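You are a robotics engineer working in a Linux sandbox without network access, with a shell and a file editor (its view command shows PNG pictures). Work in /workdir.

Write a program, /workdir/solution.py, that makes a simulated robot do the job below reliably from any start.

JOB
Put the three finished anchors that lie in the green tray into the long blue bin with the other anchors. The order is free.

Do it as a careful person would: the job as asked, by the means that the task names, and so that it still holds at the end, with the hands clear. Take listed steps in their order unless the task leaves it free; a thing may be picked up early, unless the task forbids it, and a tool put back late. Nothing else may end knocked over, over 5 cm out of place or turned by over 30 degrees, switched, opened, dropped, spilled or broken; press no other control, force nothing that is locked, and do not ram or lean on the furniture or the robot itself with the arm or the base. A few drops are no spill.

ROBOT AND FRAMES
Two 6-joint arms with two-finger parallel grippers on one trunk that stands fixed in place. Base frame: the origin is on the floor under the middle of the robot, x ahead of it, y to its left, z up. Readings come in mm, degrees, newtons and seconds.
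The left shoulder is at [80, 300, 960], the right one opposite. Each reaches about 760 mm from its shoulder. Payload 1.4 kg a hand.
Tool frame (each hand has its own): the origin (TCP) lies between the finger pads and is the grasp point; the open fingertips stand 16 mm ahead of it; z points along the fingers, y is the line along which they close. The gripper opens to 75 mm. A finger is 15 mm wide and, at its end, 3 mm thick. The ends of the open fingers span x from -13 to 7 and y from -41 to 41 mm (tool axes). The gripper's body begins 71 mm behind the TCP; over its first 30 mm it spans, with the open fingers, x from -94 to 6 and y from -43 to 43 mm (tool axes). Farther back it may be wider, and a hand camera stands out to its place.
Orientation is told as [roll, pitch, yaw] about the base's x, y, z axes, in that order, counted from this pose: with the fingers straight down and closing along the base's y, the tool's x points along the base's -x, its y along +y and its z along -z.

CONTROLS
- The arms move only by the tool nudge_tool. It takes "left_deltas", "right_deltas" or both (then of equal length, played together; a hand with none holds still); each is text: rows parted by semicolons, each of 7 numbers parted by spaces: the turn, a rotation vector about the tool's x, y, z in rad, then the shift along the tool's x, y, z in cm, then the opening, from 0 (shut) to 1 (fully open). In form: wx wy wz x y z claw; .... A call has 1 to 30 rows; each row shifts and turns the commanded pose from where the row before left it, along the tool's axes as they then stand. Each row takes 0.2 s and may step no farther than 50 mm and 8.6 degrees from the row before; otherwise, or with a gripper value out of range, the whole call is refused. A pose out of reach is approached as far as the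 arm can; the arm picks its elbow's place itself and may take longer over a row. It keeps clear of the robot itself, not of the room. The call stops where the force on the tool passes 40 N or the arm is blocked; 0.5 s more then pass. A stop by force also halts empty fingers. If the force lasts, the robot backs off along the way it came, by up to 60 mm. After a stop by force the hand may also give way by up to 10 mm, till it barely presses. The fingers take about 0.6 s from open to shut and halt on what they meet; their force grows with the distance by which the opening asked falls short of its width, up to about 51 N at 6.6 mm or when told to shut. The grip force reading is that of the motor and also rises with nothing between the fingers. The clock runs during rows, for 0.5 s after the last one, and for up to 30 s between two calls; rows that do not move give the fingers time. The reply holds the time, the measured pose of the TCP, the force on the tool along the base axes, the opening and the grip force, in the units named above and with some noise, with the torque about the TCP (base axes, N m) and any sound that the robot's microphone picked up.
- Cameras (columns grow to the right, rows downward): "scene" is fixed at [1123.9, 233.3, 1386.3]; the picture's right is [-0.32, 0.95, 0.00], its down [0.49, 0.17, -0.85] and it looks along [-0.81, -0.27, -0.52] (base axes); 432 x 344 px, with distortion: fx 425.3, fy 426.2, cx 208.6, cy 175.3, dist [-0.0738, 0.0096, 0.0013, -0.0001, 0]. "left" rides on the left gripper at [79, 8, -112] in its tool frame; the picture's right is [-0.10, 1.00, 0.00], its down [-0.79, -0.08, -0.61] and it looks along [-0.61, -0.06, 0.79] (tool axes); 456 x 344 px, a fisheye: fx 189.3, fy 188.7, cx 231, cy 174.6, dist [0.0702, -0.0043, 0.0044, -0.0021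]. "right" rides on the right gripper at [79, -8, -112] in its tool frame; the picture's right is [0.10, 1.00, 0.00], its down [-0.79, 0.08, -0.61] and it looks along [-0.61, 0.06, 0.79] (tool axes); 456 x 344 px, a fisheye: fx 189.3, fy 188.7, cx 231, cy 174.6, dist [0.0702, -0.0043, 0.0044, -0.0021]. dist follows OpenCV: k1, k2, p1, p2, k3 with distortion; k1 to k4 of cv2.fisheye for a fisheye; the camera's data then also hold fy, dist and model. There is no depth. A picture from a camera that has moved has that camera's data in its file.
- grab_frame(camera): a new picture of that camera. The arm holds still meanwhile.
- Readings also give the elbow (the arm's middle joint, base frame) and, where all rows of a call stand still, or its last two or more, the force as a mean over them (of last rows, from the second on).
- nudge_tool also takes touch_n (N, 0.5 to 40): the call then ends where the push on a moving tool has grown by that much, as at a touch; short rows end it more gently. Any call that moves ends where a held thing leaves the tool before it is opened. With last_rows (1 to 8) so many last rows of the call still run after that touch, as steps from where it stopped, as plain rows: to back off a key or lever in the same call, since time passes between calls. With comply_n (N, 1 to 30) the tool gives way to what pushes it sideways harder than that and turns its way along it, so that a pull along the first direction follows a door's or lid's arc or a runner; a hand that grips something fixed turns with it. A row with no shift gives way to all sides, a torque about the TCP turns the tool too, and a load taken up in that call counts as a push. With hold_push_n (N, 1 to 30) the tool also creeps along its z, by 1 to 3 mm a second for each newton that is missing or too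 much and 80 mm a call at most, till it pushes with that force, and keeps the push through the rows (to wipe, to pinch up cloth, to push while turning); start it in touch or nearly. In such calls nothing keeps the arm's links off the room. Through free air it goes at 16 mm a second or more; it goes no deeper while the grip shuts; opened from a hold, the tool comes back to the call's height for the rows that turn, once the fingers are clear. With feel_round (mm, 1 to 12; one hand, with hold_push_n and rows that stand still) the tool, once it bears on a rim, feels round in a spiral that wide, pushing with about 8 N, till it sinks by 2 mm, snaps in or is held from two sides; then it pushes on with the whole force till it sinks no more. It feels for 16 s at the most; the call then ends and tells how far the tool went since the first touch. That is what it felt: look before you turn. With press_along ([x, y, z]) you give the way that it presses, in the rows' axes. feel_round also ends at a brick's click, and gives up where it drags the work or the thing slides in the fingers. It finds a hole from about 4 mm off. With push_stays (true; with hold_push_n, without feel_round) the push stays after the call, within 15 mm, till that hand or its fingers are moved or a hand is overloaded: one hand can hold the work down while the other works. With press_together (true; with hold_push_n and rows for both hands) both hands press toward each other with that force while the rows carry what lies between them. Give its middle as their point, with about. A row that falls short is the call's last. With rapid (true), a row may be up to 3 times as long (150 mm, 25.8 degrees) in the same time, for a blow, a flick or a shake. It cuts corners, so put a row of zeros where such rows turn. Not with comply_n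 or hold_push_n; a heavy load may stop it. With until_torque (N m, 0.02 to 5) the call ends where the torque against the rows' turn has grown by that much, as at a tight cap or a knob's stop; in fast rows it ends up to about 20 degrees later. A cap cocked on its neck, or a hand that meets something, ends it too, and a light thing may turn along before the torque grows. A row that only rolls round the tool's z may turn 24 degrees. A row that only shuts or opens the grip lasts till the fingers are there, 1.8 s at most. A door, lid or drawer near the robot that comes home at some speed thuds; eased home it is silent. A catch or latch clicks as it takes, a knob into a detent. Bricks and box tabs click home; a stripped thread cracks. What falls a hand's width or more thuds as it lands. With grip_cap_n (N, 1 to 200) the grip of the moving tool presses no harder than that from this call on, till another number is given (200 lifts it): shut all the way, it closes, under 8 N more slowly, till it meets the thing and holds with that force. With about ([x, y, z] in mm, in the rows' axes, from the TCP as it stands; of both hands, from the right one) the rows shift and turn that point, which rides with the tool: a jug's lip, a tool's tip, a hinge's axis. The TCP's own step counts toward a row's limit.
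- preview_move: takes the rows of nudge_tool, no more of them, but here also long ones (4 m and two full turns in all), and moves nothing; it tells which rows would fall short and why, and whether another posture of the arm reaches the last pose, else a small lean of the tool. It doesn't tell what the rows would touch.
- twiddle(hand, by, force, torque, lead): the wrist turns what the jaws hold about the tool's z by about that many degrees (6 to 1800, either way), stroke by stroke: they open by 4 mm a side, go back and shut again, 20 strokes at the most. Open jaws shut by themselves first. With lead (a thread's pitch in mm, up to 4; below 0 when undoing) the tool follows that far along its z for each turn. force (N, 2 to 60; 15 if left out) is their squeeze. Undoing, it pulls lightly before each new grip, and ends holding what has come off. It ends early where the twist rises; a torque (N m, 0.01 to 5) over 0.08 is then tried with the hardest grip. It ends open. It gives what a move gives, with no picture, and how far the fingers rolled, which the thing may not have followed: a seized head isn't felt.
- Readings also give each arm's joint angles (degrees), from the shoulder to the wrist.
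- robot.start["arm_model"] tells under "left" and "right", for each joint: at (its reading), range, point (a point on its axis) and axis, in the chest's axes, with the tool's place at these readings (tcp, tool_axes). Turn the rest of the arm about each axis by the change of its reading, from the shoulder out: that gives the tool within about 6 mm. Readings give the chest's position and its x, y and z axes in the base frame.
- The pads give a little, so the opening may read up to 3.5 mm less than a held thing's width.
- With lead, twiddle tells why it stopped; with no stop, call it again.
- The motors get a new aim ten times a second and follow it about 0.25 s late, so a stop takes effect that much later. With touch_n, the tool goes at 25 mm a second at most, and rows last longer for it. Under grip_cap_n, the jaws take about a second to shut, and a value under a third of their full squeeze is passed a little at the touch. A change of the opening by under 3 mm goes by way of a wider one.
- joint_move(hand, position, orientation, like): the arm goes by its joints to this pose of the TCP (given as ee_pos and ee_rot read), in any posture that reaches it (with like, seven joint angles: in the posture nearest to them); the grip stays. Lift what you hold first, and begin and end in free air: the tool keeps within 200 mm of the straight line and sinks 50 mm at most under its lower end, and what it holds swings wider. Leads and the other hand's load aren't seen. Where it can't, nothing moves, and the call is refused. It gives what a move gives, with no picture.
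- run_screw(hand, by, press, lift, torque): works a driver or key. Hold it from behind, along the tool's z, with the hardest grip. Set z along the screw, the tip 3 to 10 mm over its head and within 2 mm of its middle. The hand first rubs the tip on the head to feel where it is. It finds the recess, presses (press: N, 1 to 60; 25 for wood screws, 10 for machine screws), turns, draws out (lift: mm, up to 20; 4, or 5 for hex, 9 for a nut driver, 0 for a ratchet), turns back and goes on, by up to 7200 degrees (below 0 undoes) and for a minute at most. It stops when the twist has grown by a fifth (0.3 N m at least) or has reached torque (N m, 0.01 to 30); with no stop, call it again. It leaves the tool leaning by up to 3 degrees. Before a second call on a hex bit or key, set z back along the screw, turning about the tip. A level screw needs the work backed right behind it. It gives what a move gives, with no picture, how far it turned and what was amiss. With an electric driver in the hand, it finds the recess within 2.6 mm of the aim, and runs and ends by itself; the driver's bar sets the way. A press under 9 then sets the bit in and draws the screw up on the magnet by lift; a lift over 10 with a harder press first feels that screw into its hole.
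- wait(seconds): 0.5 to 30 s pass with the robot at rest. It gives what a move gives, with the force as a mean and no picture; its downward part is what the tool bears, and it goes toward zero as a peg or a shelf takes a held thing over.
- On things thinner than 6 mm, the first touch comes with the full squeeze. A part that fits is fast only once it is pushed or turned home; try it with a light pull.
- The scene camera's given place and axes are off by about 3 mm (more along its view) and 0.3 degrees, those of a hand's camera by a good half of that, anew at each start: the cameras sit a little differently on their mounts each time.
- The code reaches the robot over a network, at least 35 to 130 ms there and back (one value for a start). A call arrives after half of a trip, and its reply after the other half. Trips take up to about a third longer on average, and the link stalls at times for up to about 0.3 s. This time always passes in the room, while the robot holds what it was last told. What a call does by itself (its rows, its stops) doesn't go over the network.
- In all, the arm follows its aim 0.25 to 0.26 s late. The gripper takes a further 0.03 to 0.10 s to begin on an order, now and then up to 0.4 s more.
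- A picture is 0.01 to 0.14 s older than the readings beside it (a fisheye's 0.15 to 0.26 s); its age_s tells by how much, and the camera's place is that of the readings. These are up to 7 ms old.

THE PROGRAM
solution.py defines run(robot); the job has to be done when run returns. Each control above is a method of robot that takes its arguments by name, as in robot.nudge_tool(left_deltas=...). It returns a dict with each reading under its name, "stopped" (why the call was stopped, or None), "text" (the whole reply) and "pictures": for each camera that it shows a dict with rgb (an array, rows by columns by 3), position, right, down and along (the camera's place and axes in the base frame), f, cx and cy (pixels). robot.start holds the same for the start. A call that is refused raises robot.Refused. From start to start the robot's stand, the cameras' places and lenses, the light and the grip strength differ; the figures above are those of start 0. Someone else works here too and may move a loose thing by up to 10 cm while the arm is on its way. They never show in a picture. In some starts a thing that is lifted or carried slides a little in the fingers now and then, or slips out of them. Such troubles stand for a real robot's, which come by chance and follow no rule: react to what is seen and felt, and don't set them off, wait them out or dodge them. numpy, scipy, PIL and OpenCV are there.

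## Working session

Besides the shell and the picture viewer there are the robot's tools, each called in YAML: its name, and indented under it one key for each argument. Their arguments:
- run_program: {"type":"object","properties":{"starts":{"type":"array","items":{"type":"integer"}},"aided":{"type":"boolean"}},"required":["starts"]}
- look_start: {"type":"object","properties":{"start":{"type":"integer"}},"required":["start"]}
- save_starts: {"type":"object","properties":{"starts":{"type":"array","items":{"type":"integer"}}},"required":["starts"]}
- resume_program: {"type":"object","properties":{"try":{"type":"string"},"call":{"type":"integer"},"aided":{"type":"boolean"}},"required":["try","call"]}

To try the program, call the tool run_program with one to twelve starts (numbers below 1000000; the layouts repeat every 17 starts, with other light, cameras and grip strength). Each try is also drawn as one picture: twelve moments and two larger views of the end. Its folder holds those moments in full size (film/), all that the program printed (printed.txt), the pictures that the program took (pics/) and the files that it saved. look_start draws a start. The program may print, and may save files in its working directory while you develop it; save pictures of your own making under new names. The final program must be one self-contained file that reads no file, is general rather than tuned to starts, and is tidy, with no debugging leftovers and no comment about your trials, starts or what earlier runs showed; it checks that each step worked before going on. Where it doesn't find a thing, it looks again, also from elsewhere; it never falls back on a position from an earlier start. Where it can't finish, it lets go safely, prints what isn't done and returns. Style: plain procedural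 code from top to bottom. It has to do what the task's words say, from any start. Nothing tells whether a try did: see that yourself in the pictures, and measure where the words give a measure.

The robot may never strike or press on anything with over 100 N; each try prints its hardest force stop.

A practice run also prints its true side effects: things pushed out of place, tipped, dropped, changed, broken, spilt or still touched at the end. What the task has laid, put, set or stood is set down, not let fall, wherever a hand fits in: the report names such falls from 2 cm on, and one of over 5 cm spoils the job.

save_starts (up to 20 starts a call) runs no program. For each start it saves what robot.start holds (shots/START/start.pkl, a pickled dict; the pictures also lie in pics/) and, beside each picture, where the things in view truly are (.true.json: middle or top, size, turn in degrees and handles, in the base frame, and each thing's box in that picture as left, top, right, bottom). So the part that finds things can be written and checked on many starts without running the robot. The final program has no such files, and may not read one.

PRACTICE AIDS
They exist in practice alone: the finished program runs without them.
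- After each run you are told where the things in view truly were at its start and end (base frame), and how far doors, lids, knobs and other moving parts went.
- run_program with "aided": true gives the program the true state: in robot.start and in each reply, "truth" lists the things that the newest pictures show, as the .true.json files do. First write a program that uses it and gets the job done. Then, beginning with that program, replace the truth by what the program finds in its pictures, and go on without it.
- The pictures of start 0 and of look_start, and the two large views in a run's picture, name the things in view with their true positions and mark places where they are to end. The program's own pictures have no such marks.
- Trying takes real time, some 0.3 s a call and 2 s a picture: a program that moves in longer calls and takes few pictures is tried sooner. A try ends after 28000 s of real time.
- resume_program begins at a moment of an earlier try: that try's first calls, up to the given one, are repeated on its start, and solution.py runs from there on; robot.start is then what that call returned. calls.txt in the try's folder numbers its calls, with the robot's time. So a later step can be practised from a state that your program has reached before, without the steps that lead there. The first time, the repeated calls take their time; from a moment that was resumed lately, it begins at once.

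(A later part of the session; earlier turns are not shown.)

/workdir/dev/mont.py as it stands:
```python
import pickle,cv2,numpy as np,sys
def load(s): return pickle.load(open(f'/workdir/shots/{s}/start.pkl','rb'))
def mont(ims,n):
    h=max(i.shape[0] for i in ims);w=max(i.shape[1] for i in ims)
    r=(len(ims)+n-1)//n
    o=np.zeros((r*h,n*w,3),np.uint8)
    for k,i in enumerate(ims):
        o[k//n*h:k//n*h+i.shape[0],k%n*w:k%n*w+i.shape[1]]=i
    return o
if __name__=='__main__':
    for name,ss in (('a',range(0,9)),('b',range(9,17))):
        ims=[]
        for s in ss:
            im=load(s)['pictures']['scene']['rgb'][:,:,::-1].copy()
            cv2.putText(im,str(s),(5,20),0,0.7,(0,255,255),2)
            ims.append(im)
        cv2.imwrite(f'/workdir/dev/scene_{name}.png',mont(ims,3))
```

```bash
cd /workdir; ls runs | tail -20; ls runs/012_start22; sed -n 340,470p runs/012_start22/log.txt | cut -c1-230
```

```text
009_start4
009_start5
009_start6
009_start7
009_start9
010_start0
010_start10
010_start5
010_start9
011_start0
011_start5
011_start8
012_start18
012_start19
012_start20
012_start21
012_start22
012_start23
012_start24
012_start25
D.pkl
calls.txt
film
film.png
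log.txt
pics
printed.txt
solution.py
== feel_down  right 781.3
      . r 226.4 [537.0, -191.6, 863.2] [1.7, -10.6, -45.9] F [-0.4, 0.2, -0.1] w 12.8 T -0.13 q 52.8 53.5 aim [ 535. -192.  858.]  
      . r 227.2 [537.5, -191.4, 861.2] [1.8, -10.6, -45.9] F [-0.9, 0.6, 0.7] w 12.8 T 0.18 q 53.0 53.7 aim [ 535. -192.  855.]  
      . r 227.9 [537.3, -191.5, 857.4] [1.7, -10.6, -45.9] F [0.2, 0.1, 1.4] w 12.8 T 0.66 q 52.9 54.6 aim [ 535. -192.  852.]  
      . r 228.7 [536.0, -191.6, 853.6] [1.6, -10.5, -45.8] F [0.5, 0.3, 1.3] w 12.8 T 0.58 q 53.0 55.4 aim [ 535. -192.  849.]  
      . r 229.5 [536.3, -191.6, 851.8] [1.6, -10.5, -45.9] F [0.5, 0.3, 0.7] w 12.8 T 0.33 q 53.0 55.9 aim [ 535. -192.  846.]  
      . r 230.2 [536.8, -191.7, 849.2] [1.7, -10.6, -45.9] F [-7.7, -1.9, -0.3] w 12.8 T -1.03 q 53.2 56.1 aim [ 535. -192.  843.]  
      . r 231.0 [537.7, -192.2, 848.0] [1.9, -10.7, -45.9] F [-0.4, 1.1, 0.1] w 12.8 T -0.02 q 53.2 56.4 aim [ 535. -192.  840.]  
      . r 231.8 [537.5, -192.2, 843.9] [1.8, -10.6, -45.9] F [-0.3, -0.1, 0.9] w 12.8 T 0.32 q 53.3 57.0 aim [ 535. -192.  837.]  
      . r 232.5 [537.1, -192.4, 842.2] [1.8, -10.6, -45.9] F [-0.6, 1.1, 0.1] w 12.8 T -0.04 q 53.3 57.4 aim [ 535. -192.  834.]  
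      . r 233.3 [536.3, -192.1, 836.1] [1.5, -10.5, -45.8] F [2.4, 1.0, 1.4] w 12.8 T 0.93 q 53.7 58.1 aim [ 535. -192.  831.]  
      . r 234.1 [536.9, -191.9, 834.2] [1.5, -10.5, -45.8] F [-0.3, -0.5, 0.8] w 12.8 T 0.30 q 53.9 58.1 aim [ 535. -192.  828.]  
      . r 234.9 [537.5, -191.7, 832.3] [1.7, -10.6, -45.8] F [0.4, 1.1, 0.6] w 12.8 T 0.32 q 54.0 58.5 aim [ 535. -192.  825.]  
      . r 235.7 [537.8, -192.0, 829.6] [1.8, -10.6, -45.9] F [-0.4, -0.3, 1.7] w 12.8 T 0.70 q 54.0 59.0 aim [ 535. -192.  822.]  
      . r 236.4 [538.0, -191.9, 827.0] [1.9, -10.7, -45.9] F [0.0, 0.4, 2.0] w 12.8 T 0.94 q 54.1 59.4 aim [ 535. -192.  819.]  
      . r 237.2 [538.4, -192.1, 825.8] [2.0, -10.7, -45.9] F [-1.2, -0.2, 3.1] w 12.8 T 1.30 q 54.2 59.6 aim [ 535. -192.  816.]  
      . r 238.0 [538.5, -191.6, 825.4] [2.0, -10.8, -45.9] F [3.1, 1.3, 4.6] w 12.8 T 2.60 q 54.1 59.8 aim [ 535. -192.  813.]  
      . r 238.7 [538.8, -192.4, 824.4] [2.2, -10.9, -46.0] F [1.2, 0.3, 5.1] w 12.8 T 2.66 q 54.0 60.2 aim [ 535. -192.  810.]  
      . r 239.5 [538.7, -191.9, 824.1] [2.2, -10.9, -45.9] F [5.2, 2.0, 5.6] w 12.8 T 3.42 q 54.0 60.3 aim [ 535. -192.  807.]  
  > feel_down  right 781.3 -> True
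      . r 240.8 [538.7, -192.0, 823.9] [2.2, -10.9, -45.9] F [1.8, 0.8, 4.5] w 13.8 T 2.37 q 54.0 60.3 aim [ 535. -192.  807.]  
== feel_down  right 781.3
      . r 242.0 [538.6, -191.6, 821.8] [2.2, -10.8, -45.9] F [-1.0, 0.1, 3.9] w 13.9 T 1.68 q 54.2 60.6 aim [ 535. -192.  804.]  
      . r 242.8 [538.6, -191.6, 821.5] [2.2, -10.8, -45.9] F [0.6, 0.9, 6.1] w 13.9 T 3.00 q 54.2 60.6 aim [ 535. -192.  801.]  
      . r 243.6 [538.2, -191.1, 820.9] [2.2, -10.8, -45.7] F [-2.3, 0.0, 6.9] w 13.9 T 2.99 q 54.2 60.7 aim [ 535. -192.  798.]  
      . r 244.3 [538.1, -191.4, 820.0] [2.2, -10.9, -45.8] F [3.0, 1.6, 8.0] w 13.9 T 4.20 q 54.1 61.1 aim [ 535. -192.  795.]  
  > feel_down  right 781.3 -> True
      . r 245.3 [541.8, -188.1, 820.0] [3.5, -10.8, -45.8] F [0.5, 1.2, 5.3] w 27.7 T 2.54 q 54.1 61.1 aim [ 535. -192.  795.]  
      . r 246.8 [537.5, -188.2, 908.4] [1.9, -9.9, -45.4] F [-0.9, 0.1, -1.3] w 27.8 T -0.64 q 54.8 39.6 aim [ 535. -192.  906.]  
  > lay_in_bin  -> None
      . r 247.6 [538.6, -188.4, 914.7] [2.1, -10.0, -45.5] F [-7.0, -1.7, -1.3] w 27.8 T -0.91 q 55.3 37.4 aim [ 535. -192.  910.]  
      . r 250.8 [313.7, -410.6, 941.2] [-1.2, -4.6, -0.2] F [6.5, -1.5, 2.3] w 27.8 T 0.74 q 6.1 106.4 aim [ 310. -410.  940.]  
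== survey 
    pic 24 scene
  > find_tray pic 748.6 -> box[587.  151.5 759.8] yaw -46 lean 0.0
  > fit_rim pic box[ 576.3 -227.9  857.6] yaw -46 lean 0.0 [40 40 0.1] -> box[ 576.2 -228.9  857.6] yaw -45 lean 0.0
  > find_bin pic 748.6 -> box[ 576.2 -228.9  857.6] yaw -45 lean 0.0
  > find_bars pic -> [<[622.4 101.5 759.6] y20 l78 s0.96>]
  > survey  -> [<[622.4 101.5 759.6] y20 l78 s0.96>]
  > grasp_posture  left <[622.4 101.5 759.6] y20 l78 s0.96> -> [[20.2 40 0] 30.0]
  > grasp_posture  right <[622.4 101.5 759.6] y20 l78 s0.96> -> [[0.2 40 30] 102.0]
  > grasp_posture  left <[409.6  -0.7 748.6] y0 l0 s0.00> -> [[0 10 0] 0.0]
  > grasp_posture  right <[409.6  -0.7 748.6] y0 l0 s0.00> -> [[0 10 0] 0.0]
  > passing_place  -> <[409.6  -0.7 748.6] y0 l0 s0.00>
== pick  left <[622.4 101.5 759.6] y20 l78 s0.96>
  > grasp_posture  left <[622.4 101.5 759.6] y20 l78 s0.96> -> [[20.2 40 0] 30.0]
      . l 264.7 [621.1, 102.5, 914.2] [-0.3, -39.2, 20.2] F [-6.2, 3.5, 0.1] w 43.9 T -0.21 q 65.3 23.7 aim [622. 101. 910.]  
      . l 265.8 [629.1, 99.1, 867.5] [-2.8, -41.0, 21.8] F [-2.1, 1.5, 1.7] w 43.9 T 0.75 q 60.7 44.4 aim [622. 101. 849.]  
    pic 25 left
  > find_bars pic -> [<[609.8  99.7 768.2] y22 l65 s0.90>]
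  > grasp_posture  left <[609.8  99.7 768.2] y22 l65 s0.90> -> [[22.0 30 0] 20.0]
      . l 267.8 [600.5, 101.6, 808.8] [3.3, -28.4, 20.1] F [-5.2, 0.7, 1.1] w 43.9 T -0.14 q 77.2 20.2 aim [610. 100. 819.]  
      . l 268.7 [603.1, 101.0, 796.8] [3.2, -28.3, 20.4] F [0.6, -0.7, -0.6] w 43.9 T -0.27 q 80.8 15.8 aim [610. 100. 799.]  
    pic 26 left
  > find_bars pic -> [<[562.3 102.  765. ] y24 l48 s0.56>]
  > pick  left <[622.4 101.5 759.6] y20 l78 s0.96> -> False
      . l 269.8 [608.3, 99.7, 824.0] [1.3, -30.0, 21.3] F [-3.7, 0.9, 2.2] w 43.9 T 0.82 q 77.8 16.0 aim [610. 100. 910.]  
      . l 270.6 [600.7, 103.0, 821.5] [2.9, -28.5, 20.6] F [1.6, -1.2, -1.6] w 43.9 T -0.69 q 77.6 16.7 aim [610. 100. 961.]  
      . l 271.3 [597.4, 104.0, 822.6] [3.5, -28.0, 20.3] F [4.5, -2.5, -2.2] w 43.9 T -0.65 q 76.6 18.2 aim [ 610.  100. 1014.]  
      . l 272.3 [605.0, 100.8, 861.8] [0.3, -30.8, 21.8] F [-4.7, 2.1, 0.7] w 43.9 T -0.02 q 73.3 16.7 aim [ 610.  100. 1066.]  
      . l 276.6 [300.0, 413.8, 837.4] [0.5, -3.1, 0.1] F [-2.3, -2.8, -0.3] w 43.9 T -0.39 q 13.4 123.3 aim [310. 410. 940.]  
== survey 
    pic 27 scene
  > find_tray pic 748.6 -> box[587.  151.4 759.8] yaw -46 lean 0.0
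  > fit_rim pic box[ 574.9 -229.3  857.6] yaw -46 lean 0.0 [40 40 0.1] -> box[ 576.1 -229.   857.6] yaw -45 lean 0.0
  > find_bin pic 748.6 -> box[ 576.1 -229.   857.6] yaw -45 lean 0.0
  > find_bars pic -> [<[622.5 101.4 759.6] y20 l77 s0.97>]
  > survey  -> [<[622.5 101.4 759.6] y20 l77 s0.97>]
  > grasp_posture  left <[622.5 101.4 759.6] y20 l77 s0.97> -> [[20.5 40 0] 30.0]
  > grasp_posture  right <[622.5 101.4 759.6] y20 l77 s0.97> -> [[0.5 40 30] 102.0]
  > grasp_posture  left <[409.6  -0.8 748.6] y0 l0 s0.00> -> [[0 10 0] 0.0]
  > grasp_posture  right <[409.6  -0.8 748.6] y0 l0 s0.00> -> [[0 10 0] 0.0]
  > passing_place  -> <[409.6  -0.8 748.6] y0 l0 s0.00>
== pick  left <[622.5 101.4 759.6] y20 l77 s0.97>
  > grasp_posture  left <[622.5 101.4 759.6] y20 l77 s0.97> -> [[20.5 40 0] 30.0]
      . l 285.1 [298.3, 412.5, 878.9] [0.3, -2.5, 0.1] F [-1.6, -0.2, -2.8] w 32.0 T -0.73 q 9.1 117.9 aim [310. 410. 983.]  
      . l 285.8 [299.9, 413.2, 897.4] [0.4, -2.5, 0.0] F [-0.2, 0.3, -2.7] w 32.0 T -0.56 q 7.9 114.8 aim [ 310.  410. 1002.]  
      . l 286.6 [299.5, 413.2, 904.0] [0.3, -2.4, 0.1] F [1.9, -0.1, -1.6] w 32.0 T -0.31 q 7.6 113.6 aim [ 310.  410. 1009.]  
      . l 287.4 [299.0, 413.1, 907.0] [0.3, -2.4, 0.1] F [-0.3, -1.1, -2.1] w 32.0 T -0.50 q 7.3 113.3 aim [ 310.  410. 1013.]  
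      . l 291.5 [621.3, 102.6, 871.1] [-0.9, -41.0, 20.8] F [-9.2, 4.9, -0.4] w 32.0 T -1.09 q 58.8 46.8 aim [622. 101. 910.]  
      . l 292.5 [621.3, 102.4, 831.2] [-0.9, -41.0, 20.8] F [-0.5, -0.1, 2.3] w 32.0 T 1.14 q 60.4 52.9 aim [622. 101. 849.]  
    pic 28 left
  > find_bars pic -> [<[612.  100.7 768.2] y21 l65 s0.94>]
  > grasp_posture  left <[612.  100.7 768.2] y21 l65 s0.94> -> [[21.4 40 0] 30.0]
      . l 294.4 [612.5, 102.1, 811.0] [-0.1, -40.2, 21.6] F [6.8, -2.0, 0.8] w 32.0 T 1.36 q 60.9 56.3 aim [612. 101. 819.]  
      . l 295.1 [610.0, 102.4, 793.0] [0.3, -39.9, 21.3] F [-0.2, 0.8, 1.7] w 32.0 T 0.82 q 62.2 57.7 aim [612. 101. 799.]  
    pic 29 left
  > find_bars pic -> [<[604.6  99.3 767.9] y21 l60 s0.86>]
  > offset_from_hand  left <[604.6  99.3 767.9] y21 l60 s0.86> -> [6.1 0.9]
      . l 296.2 [610.6, 101.8, 786.0] [0.1, -40.0, 21.5] F [6.7, -1.8, 0.0] w 32.0 T 1.12 q 62.7 58.3 aim [612. 101. 791.]  
== feel_down  left 724.4
      . l 296.9 [610.3, 102.0, 783.4] [0.1, -40.0, 21.4] F [0.0, 0.0, 2.3] w 32.0 T 1.21 q 62.9 58.6 aim [612. 101. 788.]  
      . l 297.7 [609.7, 101.8, 779.0] [0.3, -39.9, 21.3] F [-2.4, 1.6, 1.6] w 32.0 T 0.32 q 63.4 58.7 aim [612. 101. 785.]  
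      . l 298.5 [610.6, 101.5, 778.3] [0.0, -40.1, 21.5] F [-0.3, 0.1, 1.9] w 32.0 T 0.95 q 63.5 58.8 aim [612. 101. 782.]  
      . l 299.2 [608.6, 102.2, 770.7] [0.7, -39.6, 21.1] F [-3.5, 2.5, 0.5] w 32.0 T -0.59 q 64.3 58.7 aim [612. 101. 779.]  
      . l 300.0 [609.7, 102.0, 770.4] [0.4, -39.8, 21.3] F [3.2, -1.2, 0.5] w 32.0 T 0.80 q 64.4 58.7 aim [612. 101. 776.]  
      . l 300.8 [610.6, 101.0, 768.7] [0.1, -40.0, 21.5] F [0.6, 0.6, 2.7] w 32.0 T 1.54 q 64.6 58.9 aim [612. 101. 773.]  
      . l 301.5 [610.5, 101.0, 765.3] [0.1, -40.0, 21.5] F [-1.1, -0.2, 1.3] w 32.0 T 0.46 q 64.9 59.1 aim [612. 101. 770.]  
      . l 302.3 [610.8, 101.7, 761.6] [0.1, -40.0, 21.5] F [5.3, -2.4, 1.4] w 31.8 T 1.84 q 65.3 59.2 aim [612. 101. 767.]  
      . l 303.1 [610.6, 101.3, 761.1] [0.1, -40.0, 21.4] F [-3.0, 1.4, 3.7] w 31.8 T 1.33 q 65.4 59.1 aim [612. 101. 764.]  
      . l 303.8 [612.3, 101.3, 761.4] [-0.2, -40.3, 21.7] F [-0.3, -0.9, 3.0] w 32.0 T 1.62 q 65.4 59.2 aim [612. 101. 761.]  
      . l 304.6 [612.6, 100.8, 760.7] [-0.3, -40.5, 21.8] F [0.1, 0.0, 3.2] w 31.6 T 1.73 q 65.4 59.2 aim [612. 101. 758.]  
      . l 305.4 [612.7, 100.7, 761.1] [-0.2, -40.5, 21.8] F [-0.9, 0.0, 0.8] w 31.4 T 0.34 q 65.4 59.2 aim [612. 101. 771.]  
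  > feel_down  left 724.4 -> True
    pic 30 left
  > find_bars pic -> [<[614.3 102.2 762.7] y18 l49 s0.95>]
  > pick  left <[622.5 101.4 759.6] y20 l77 s0.97> -> False
      . l 307.4 [609.6, 102.8, 878.9] [2.2, -38.6, 20.2] F [-1.9, 2.5, -2.8] w 31.4 T -1.77 q 60.9 39.9 aim [612. 101. 910.]  
      . l 308.2 [610.3, 102.8, 903.9] [1.5, -39.1, 20.6] F [5.4, -1.5, -2.0] w 31.4 T -0.80 q 61.0 34.3 aim [612. 101. 928.]  
      . l 309.0 [609.6, 103.1, 904.9] [1.9, -38.9, 20.4] F [3.2, -2.0, -1.7] w 31.4 T -0.78 q 61.5 32.8 aim [612. 101. 932.]  
      . l 313.1 [311.3, 409.1, 930.5] [-0.2, -6.5, 0.1] F [0.1, 0.6, -0.2] w 31.4 T 0.01 q 4.8 110.1 aim [310. 410. 940.]  
== survey 
    pic 31 scene
  > find_tray pic 748.6 -> box[587.1 151.4 759.8] yaw -46 lean 0.0
  > fit_rim pic box[ 575.2 -228.8  857.6] yaw -46 lean 0.0 [40 40 0.1] -> box[ 576.  -229.   857.6] yaw -45 lean 0.0
  > find_bin pic 748.6 -> box[ 576.  -229.   857.6] yaw -45 lean 0.0
  > find_bars pic -> [<[622.6 101.4 759.6] y20 l78 s0.96>]
  > survey  -> [<[622.6 101.4 759.6] y20 l78 s0.96>]
  > grasp_posture  left <[622.6 101.4 759.6] y20 l78 s0.96> -> [[20.1 40 0] 30.0]
  > grasp_posture  right <[622.6 101.4 759.6] y20 l78 s0.96> -> [[0.1 40 30] 102.0]
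  > grasp_posture  left <[409.6  -0.8 748.6] y0 l0 s0.00> -> [[0 10 0] 0.0]
  > grasp_posture  right <[409.6  -0.8 748.6] y0 l0 s0.00> -> [[0 10 0] 0.0]
  > passing_place  -> <[409.6  -0.8 748.6] y0 l0 s0.00>
== pick  left <[622.6 101.4 759.6] y20 l78 s0.96>
  > grasp_posture  left <[622.6 101.4 759.6] y20 l78 s0.96> -> [[20.1 40 0] 30.0]
      . l 327.0 [617.0, 102.9, 900.9] [1.2, -38.4, 18.9] F [-5.5, 2.3, -1.2] w 57.7 T -1.02 q 63.9 29.0 aim [623. 101. 910.]  
      . l 328.1 [623.7, 99.3, 851.4] [-0.3, -39.6, 19.9] F [-1.7, 1.4, 0.8] w 57.7 T 0.13 q 62.5 43.8 aim [623. 101. 844.]  
    pic 32 left
  > find_bars pic -> [<[618.4 102.6 762.5] y22 l69 s0.96>]
  > grasp_posture  left <[618.4 102.6 762.5] y22 l69 s0.96> -> [[21.7 40 0] 30.0]
      . l 330.2 [621.9, 101.4, 819.4] [-0.7, -40.1, 22.4] F [3.2, -1.3, 0.7] w 57.7 T 0.77 q 63.1 49.9 aim [618. 103. 814.]  
```

```bash
cd /workdir; cat dev/view.py; cat dev/ana.py; cat dev/feel.py; cat runs/012_start22/printed.txt
```

```text
import sys,glob,cv2
from mont import mont
d=sys.argv[1]; pat=sys.argv[2] if len(sys.argv)>2 else '*'
n=int(sys.argv[3]) if len(sys.argv)>3 else 3
fs=sorted(glob.glob(f'{d}/pics/{pat}.png'))
if len(sys.argv)>4: fs=fs[slice(*map(int,sys.argv[4].split(':')))]
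ims=[]
for f in fs:
    im=cv2.imread(f); cv2.putText(im,f.split('/')[-1][:-4],(3,15),0,0.5,(0,255,255),1); ims.append(im)
cv2.imwrite('/workdir/dev/v.png',mont(ims,n))
import sys,glob,re,numpy as np
for d in sorted(glob.glob(f'/workdir/runs/{sys.argv[1]}_start*')):
    L=open(d+'/log.txt').read().split('\n')
    out=[]
    for i,l in enumerate(L):
        if 'STOP' in l: out.append(f'{i}:'+l[l.index('STOP'):][:90])
        if '> pick' in l and 'False' in l: out.append(f'{i}:pickfail')
        if '> feel_down' in l and 'False' in l: out.append(f'{i}:feelfail')
        if ('> hover_over_bin' in l or '> lay_on_table' in l or '> passing' in l) and l.endswith('None'): out.append(f'{i}:'+l.split()[1]+' None')
        if '> lay_in_bin' in l:
            z=[x for x in L[i-4:i] if x.startswith('      .')]
            m=re.findall(r'\[([^\]]*)\]',z[-2]) if len(z)>1 else None
            if m: out.append('bin@'+m[0].split(',')[2].strip())
        if l.startswith('      .') and l.rstrip().endswith("']"): out.append(f'{i}:'+l[l.rindex("['"):][:70])
    print(d.split('/')[-1],out)
import sys,glob,re,numpy as np
np.set_printoptions(suppress=True,precision=1,linewidth=220)
def parse(l):
    m=re.findall(r'\[([^\]]*)\]',l); p=[float(x) for x in m[0].split(',')]; a=[float(x) for x in m[3].split()]
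    return p,float(re.search(r'T (\S+)',l)[1]),a,float(re.search(r'q \S+ (\S+)',l)[1])
for d in sorted(glob.glob(f'/workdir/runs/{sys.argv[1]}')):
    cur=None
    for l in open(d+'/log.txt'):
        if l.startswith('== feel_down'): cur=[]
        elif l.startswith('  > feel_down'):
            z=[c[0][2] for c in cur[:-1]]; T=[c[1] for c in cur[:-1]]
            print(l.split()[2][0],'e%d'%cur[0][3],'z%.0f'%z[-1],'T',' '.join('%.1f'%t for t in T[-9:]),'| after %.1f dz %.1f'%(cur[-1][1],cur[-1][0][2]-z[-1])); cur=None
        elif cur is not None and l.startswith('      .'): cur.append(parse(l))
Done: 3 anchors set down in the bin, 0 slipped into it.
```

```bash
cd /workdir; grep -n "survey  ->\|== pick" runs/012_start22/log.txt | cut -c1-200; ls runs/012_start22/pics | head -50; cd dev; python view.py ../runs/012_start22 '*scene' 3
```

```text
13:  > survey  -> [<[513.5 196.8 759.6] y-43 l83 s0.98> <[589.1 106.2 759.6] y21 l78 s0.96> <[553.5 154.8 759.6] y43 l79 s0.94>]
19:== pick  left <[513.5 196.8 759.6] y-43 l83 s0.98>
80:== pick  right <[407.9  -3.7 762.7] y-1 l74 s0.95>
168:  > survey  -> [<[593.7 109.3 759.6] y19 l79 s0.95> <[557.3 160.9 759.6] y39 l81 s0.90>]
174:== pick  left <[593.7 109.3 759.6] y19 l79 s0.95>
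294:== pick  right <[409.9  -4.8 762.5] y-0 l73 s0.95>
378:  > survey  -> [<[622.4 101.5 759.6] y20 l78 s0.96>]
384:== pick  left <[622.4 101.5 759.6] y20 l78 s0.96>
407:  > survey  -> [<[622.5 101.4 759.6] y20 l77 s0.97>]
413:== pick  left <[622.5 101.4 759.6] y20 l77 s0.97>
457:  > survey  -> [<[622.6 101.4 759.6] y20 l78 s0.96>]
463:== pick  left <[622.6 101.4 759.6] y20 l78 s0.96>
526:== pick  right <[408.8  -6.5 762.8] y0 l73 s0.97>
611:  > survey  -> []
000_left.json
000_left.png
000_right.json
000_right.png
000_scene.json
000_scene.png
003_scene.json
003_scene.png
004_scene.json
004_scene.png
008_left.json
008_left.png
011_left.json
011_left.png
027_left.json
027_left.png
053_left.json
053_left.png
061_right.json
061_right.png
064_right.json
064_right.png
080_right.json
080_right.png
091_right.json
091_right.png
130_scene.json
130_scene.png
134_left.json
134_left.png
137_left.json
137_left.png
139_left.json
139_left.png
141_left.json
141_left.png
144_left.json
144_left.png
163_left.json
163_left.png
181_left.json
181_left.png
202_left.json
202_left.png
227_left.json
227_left.png
233_right.json
233_right.png
236_right.json
236_right.png
```

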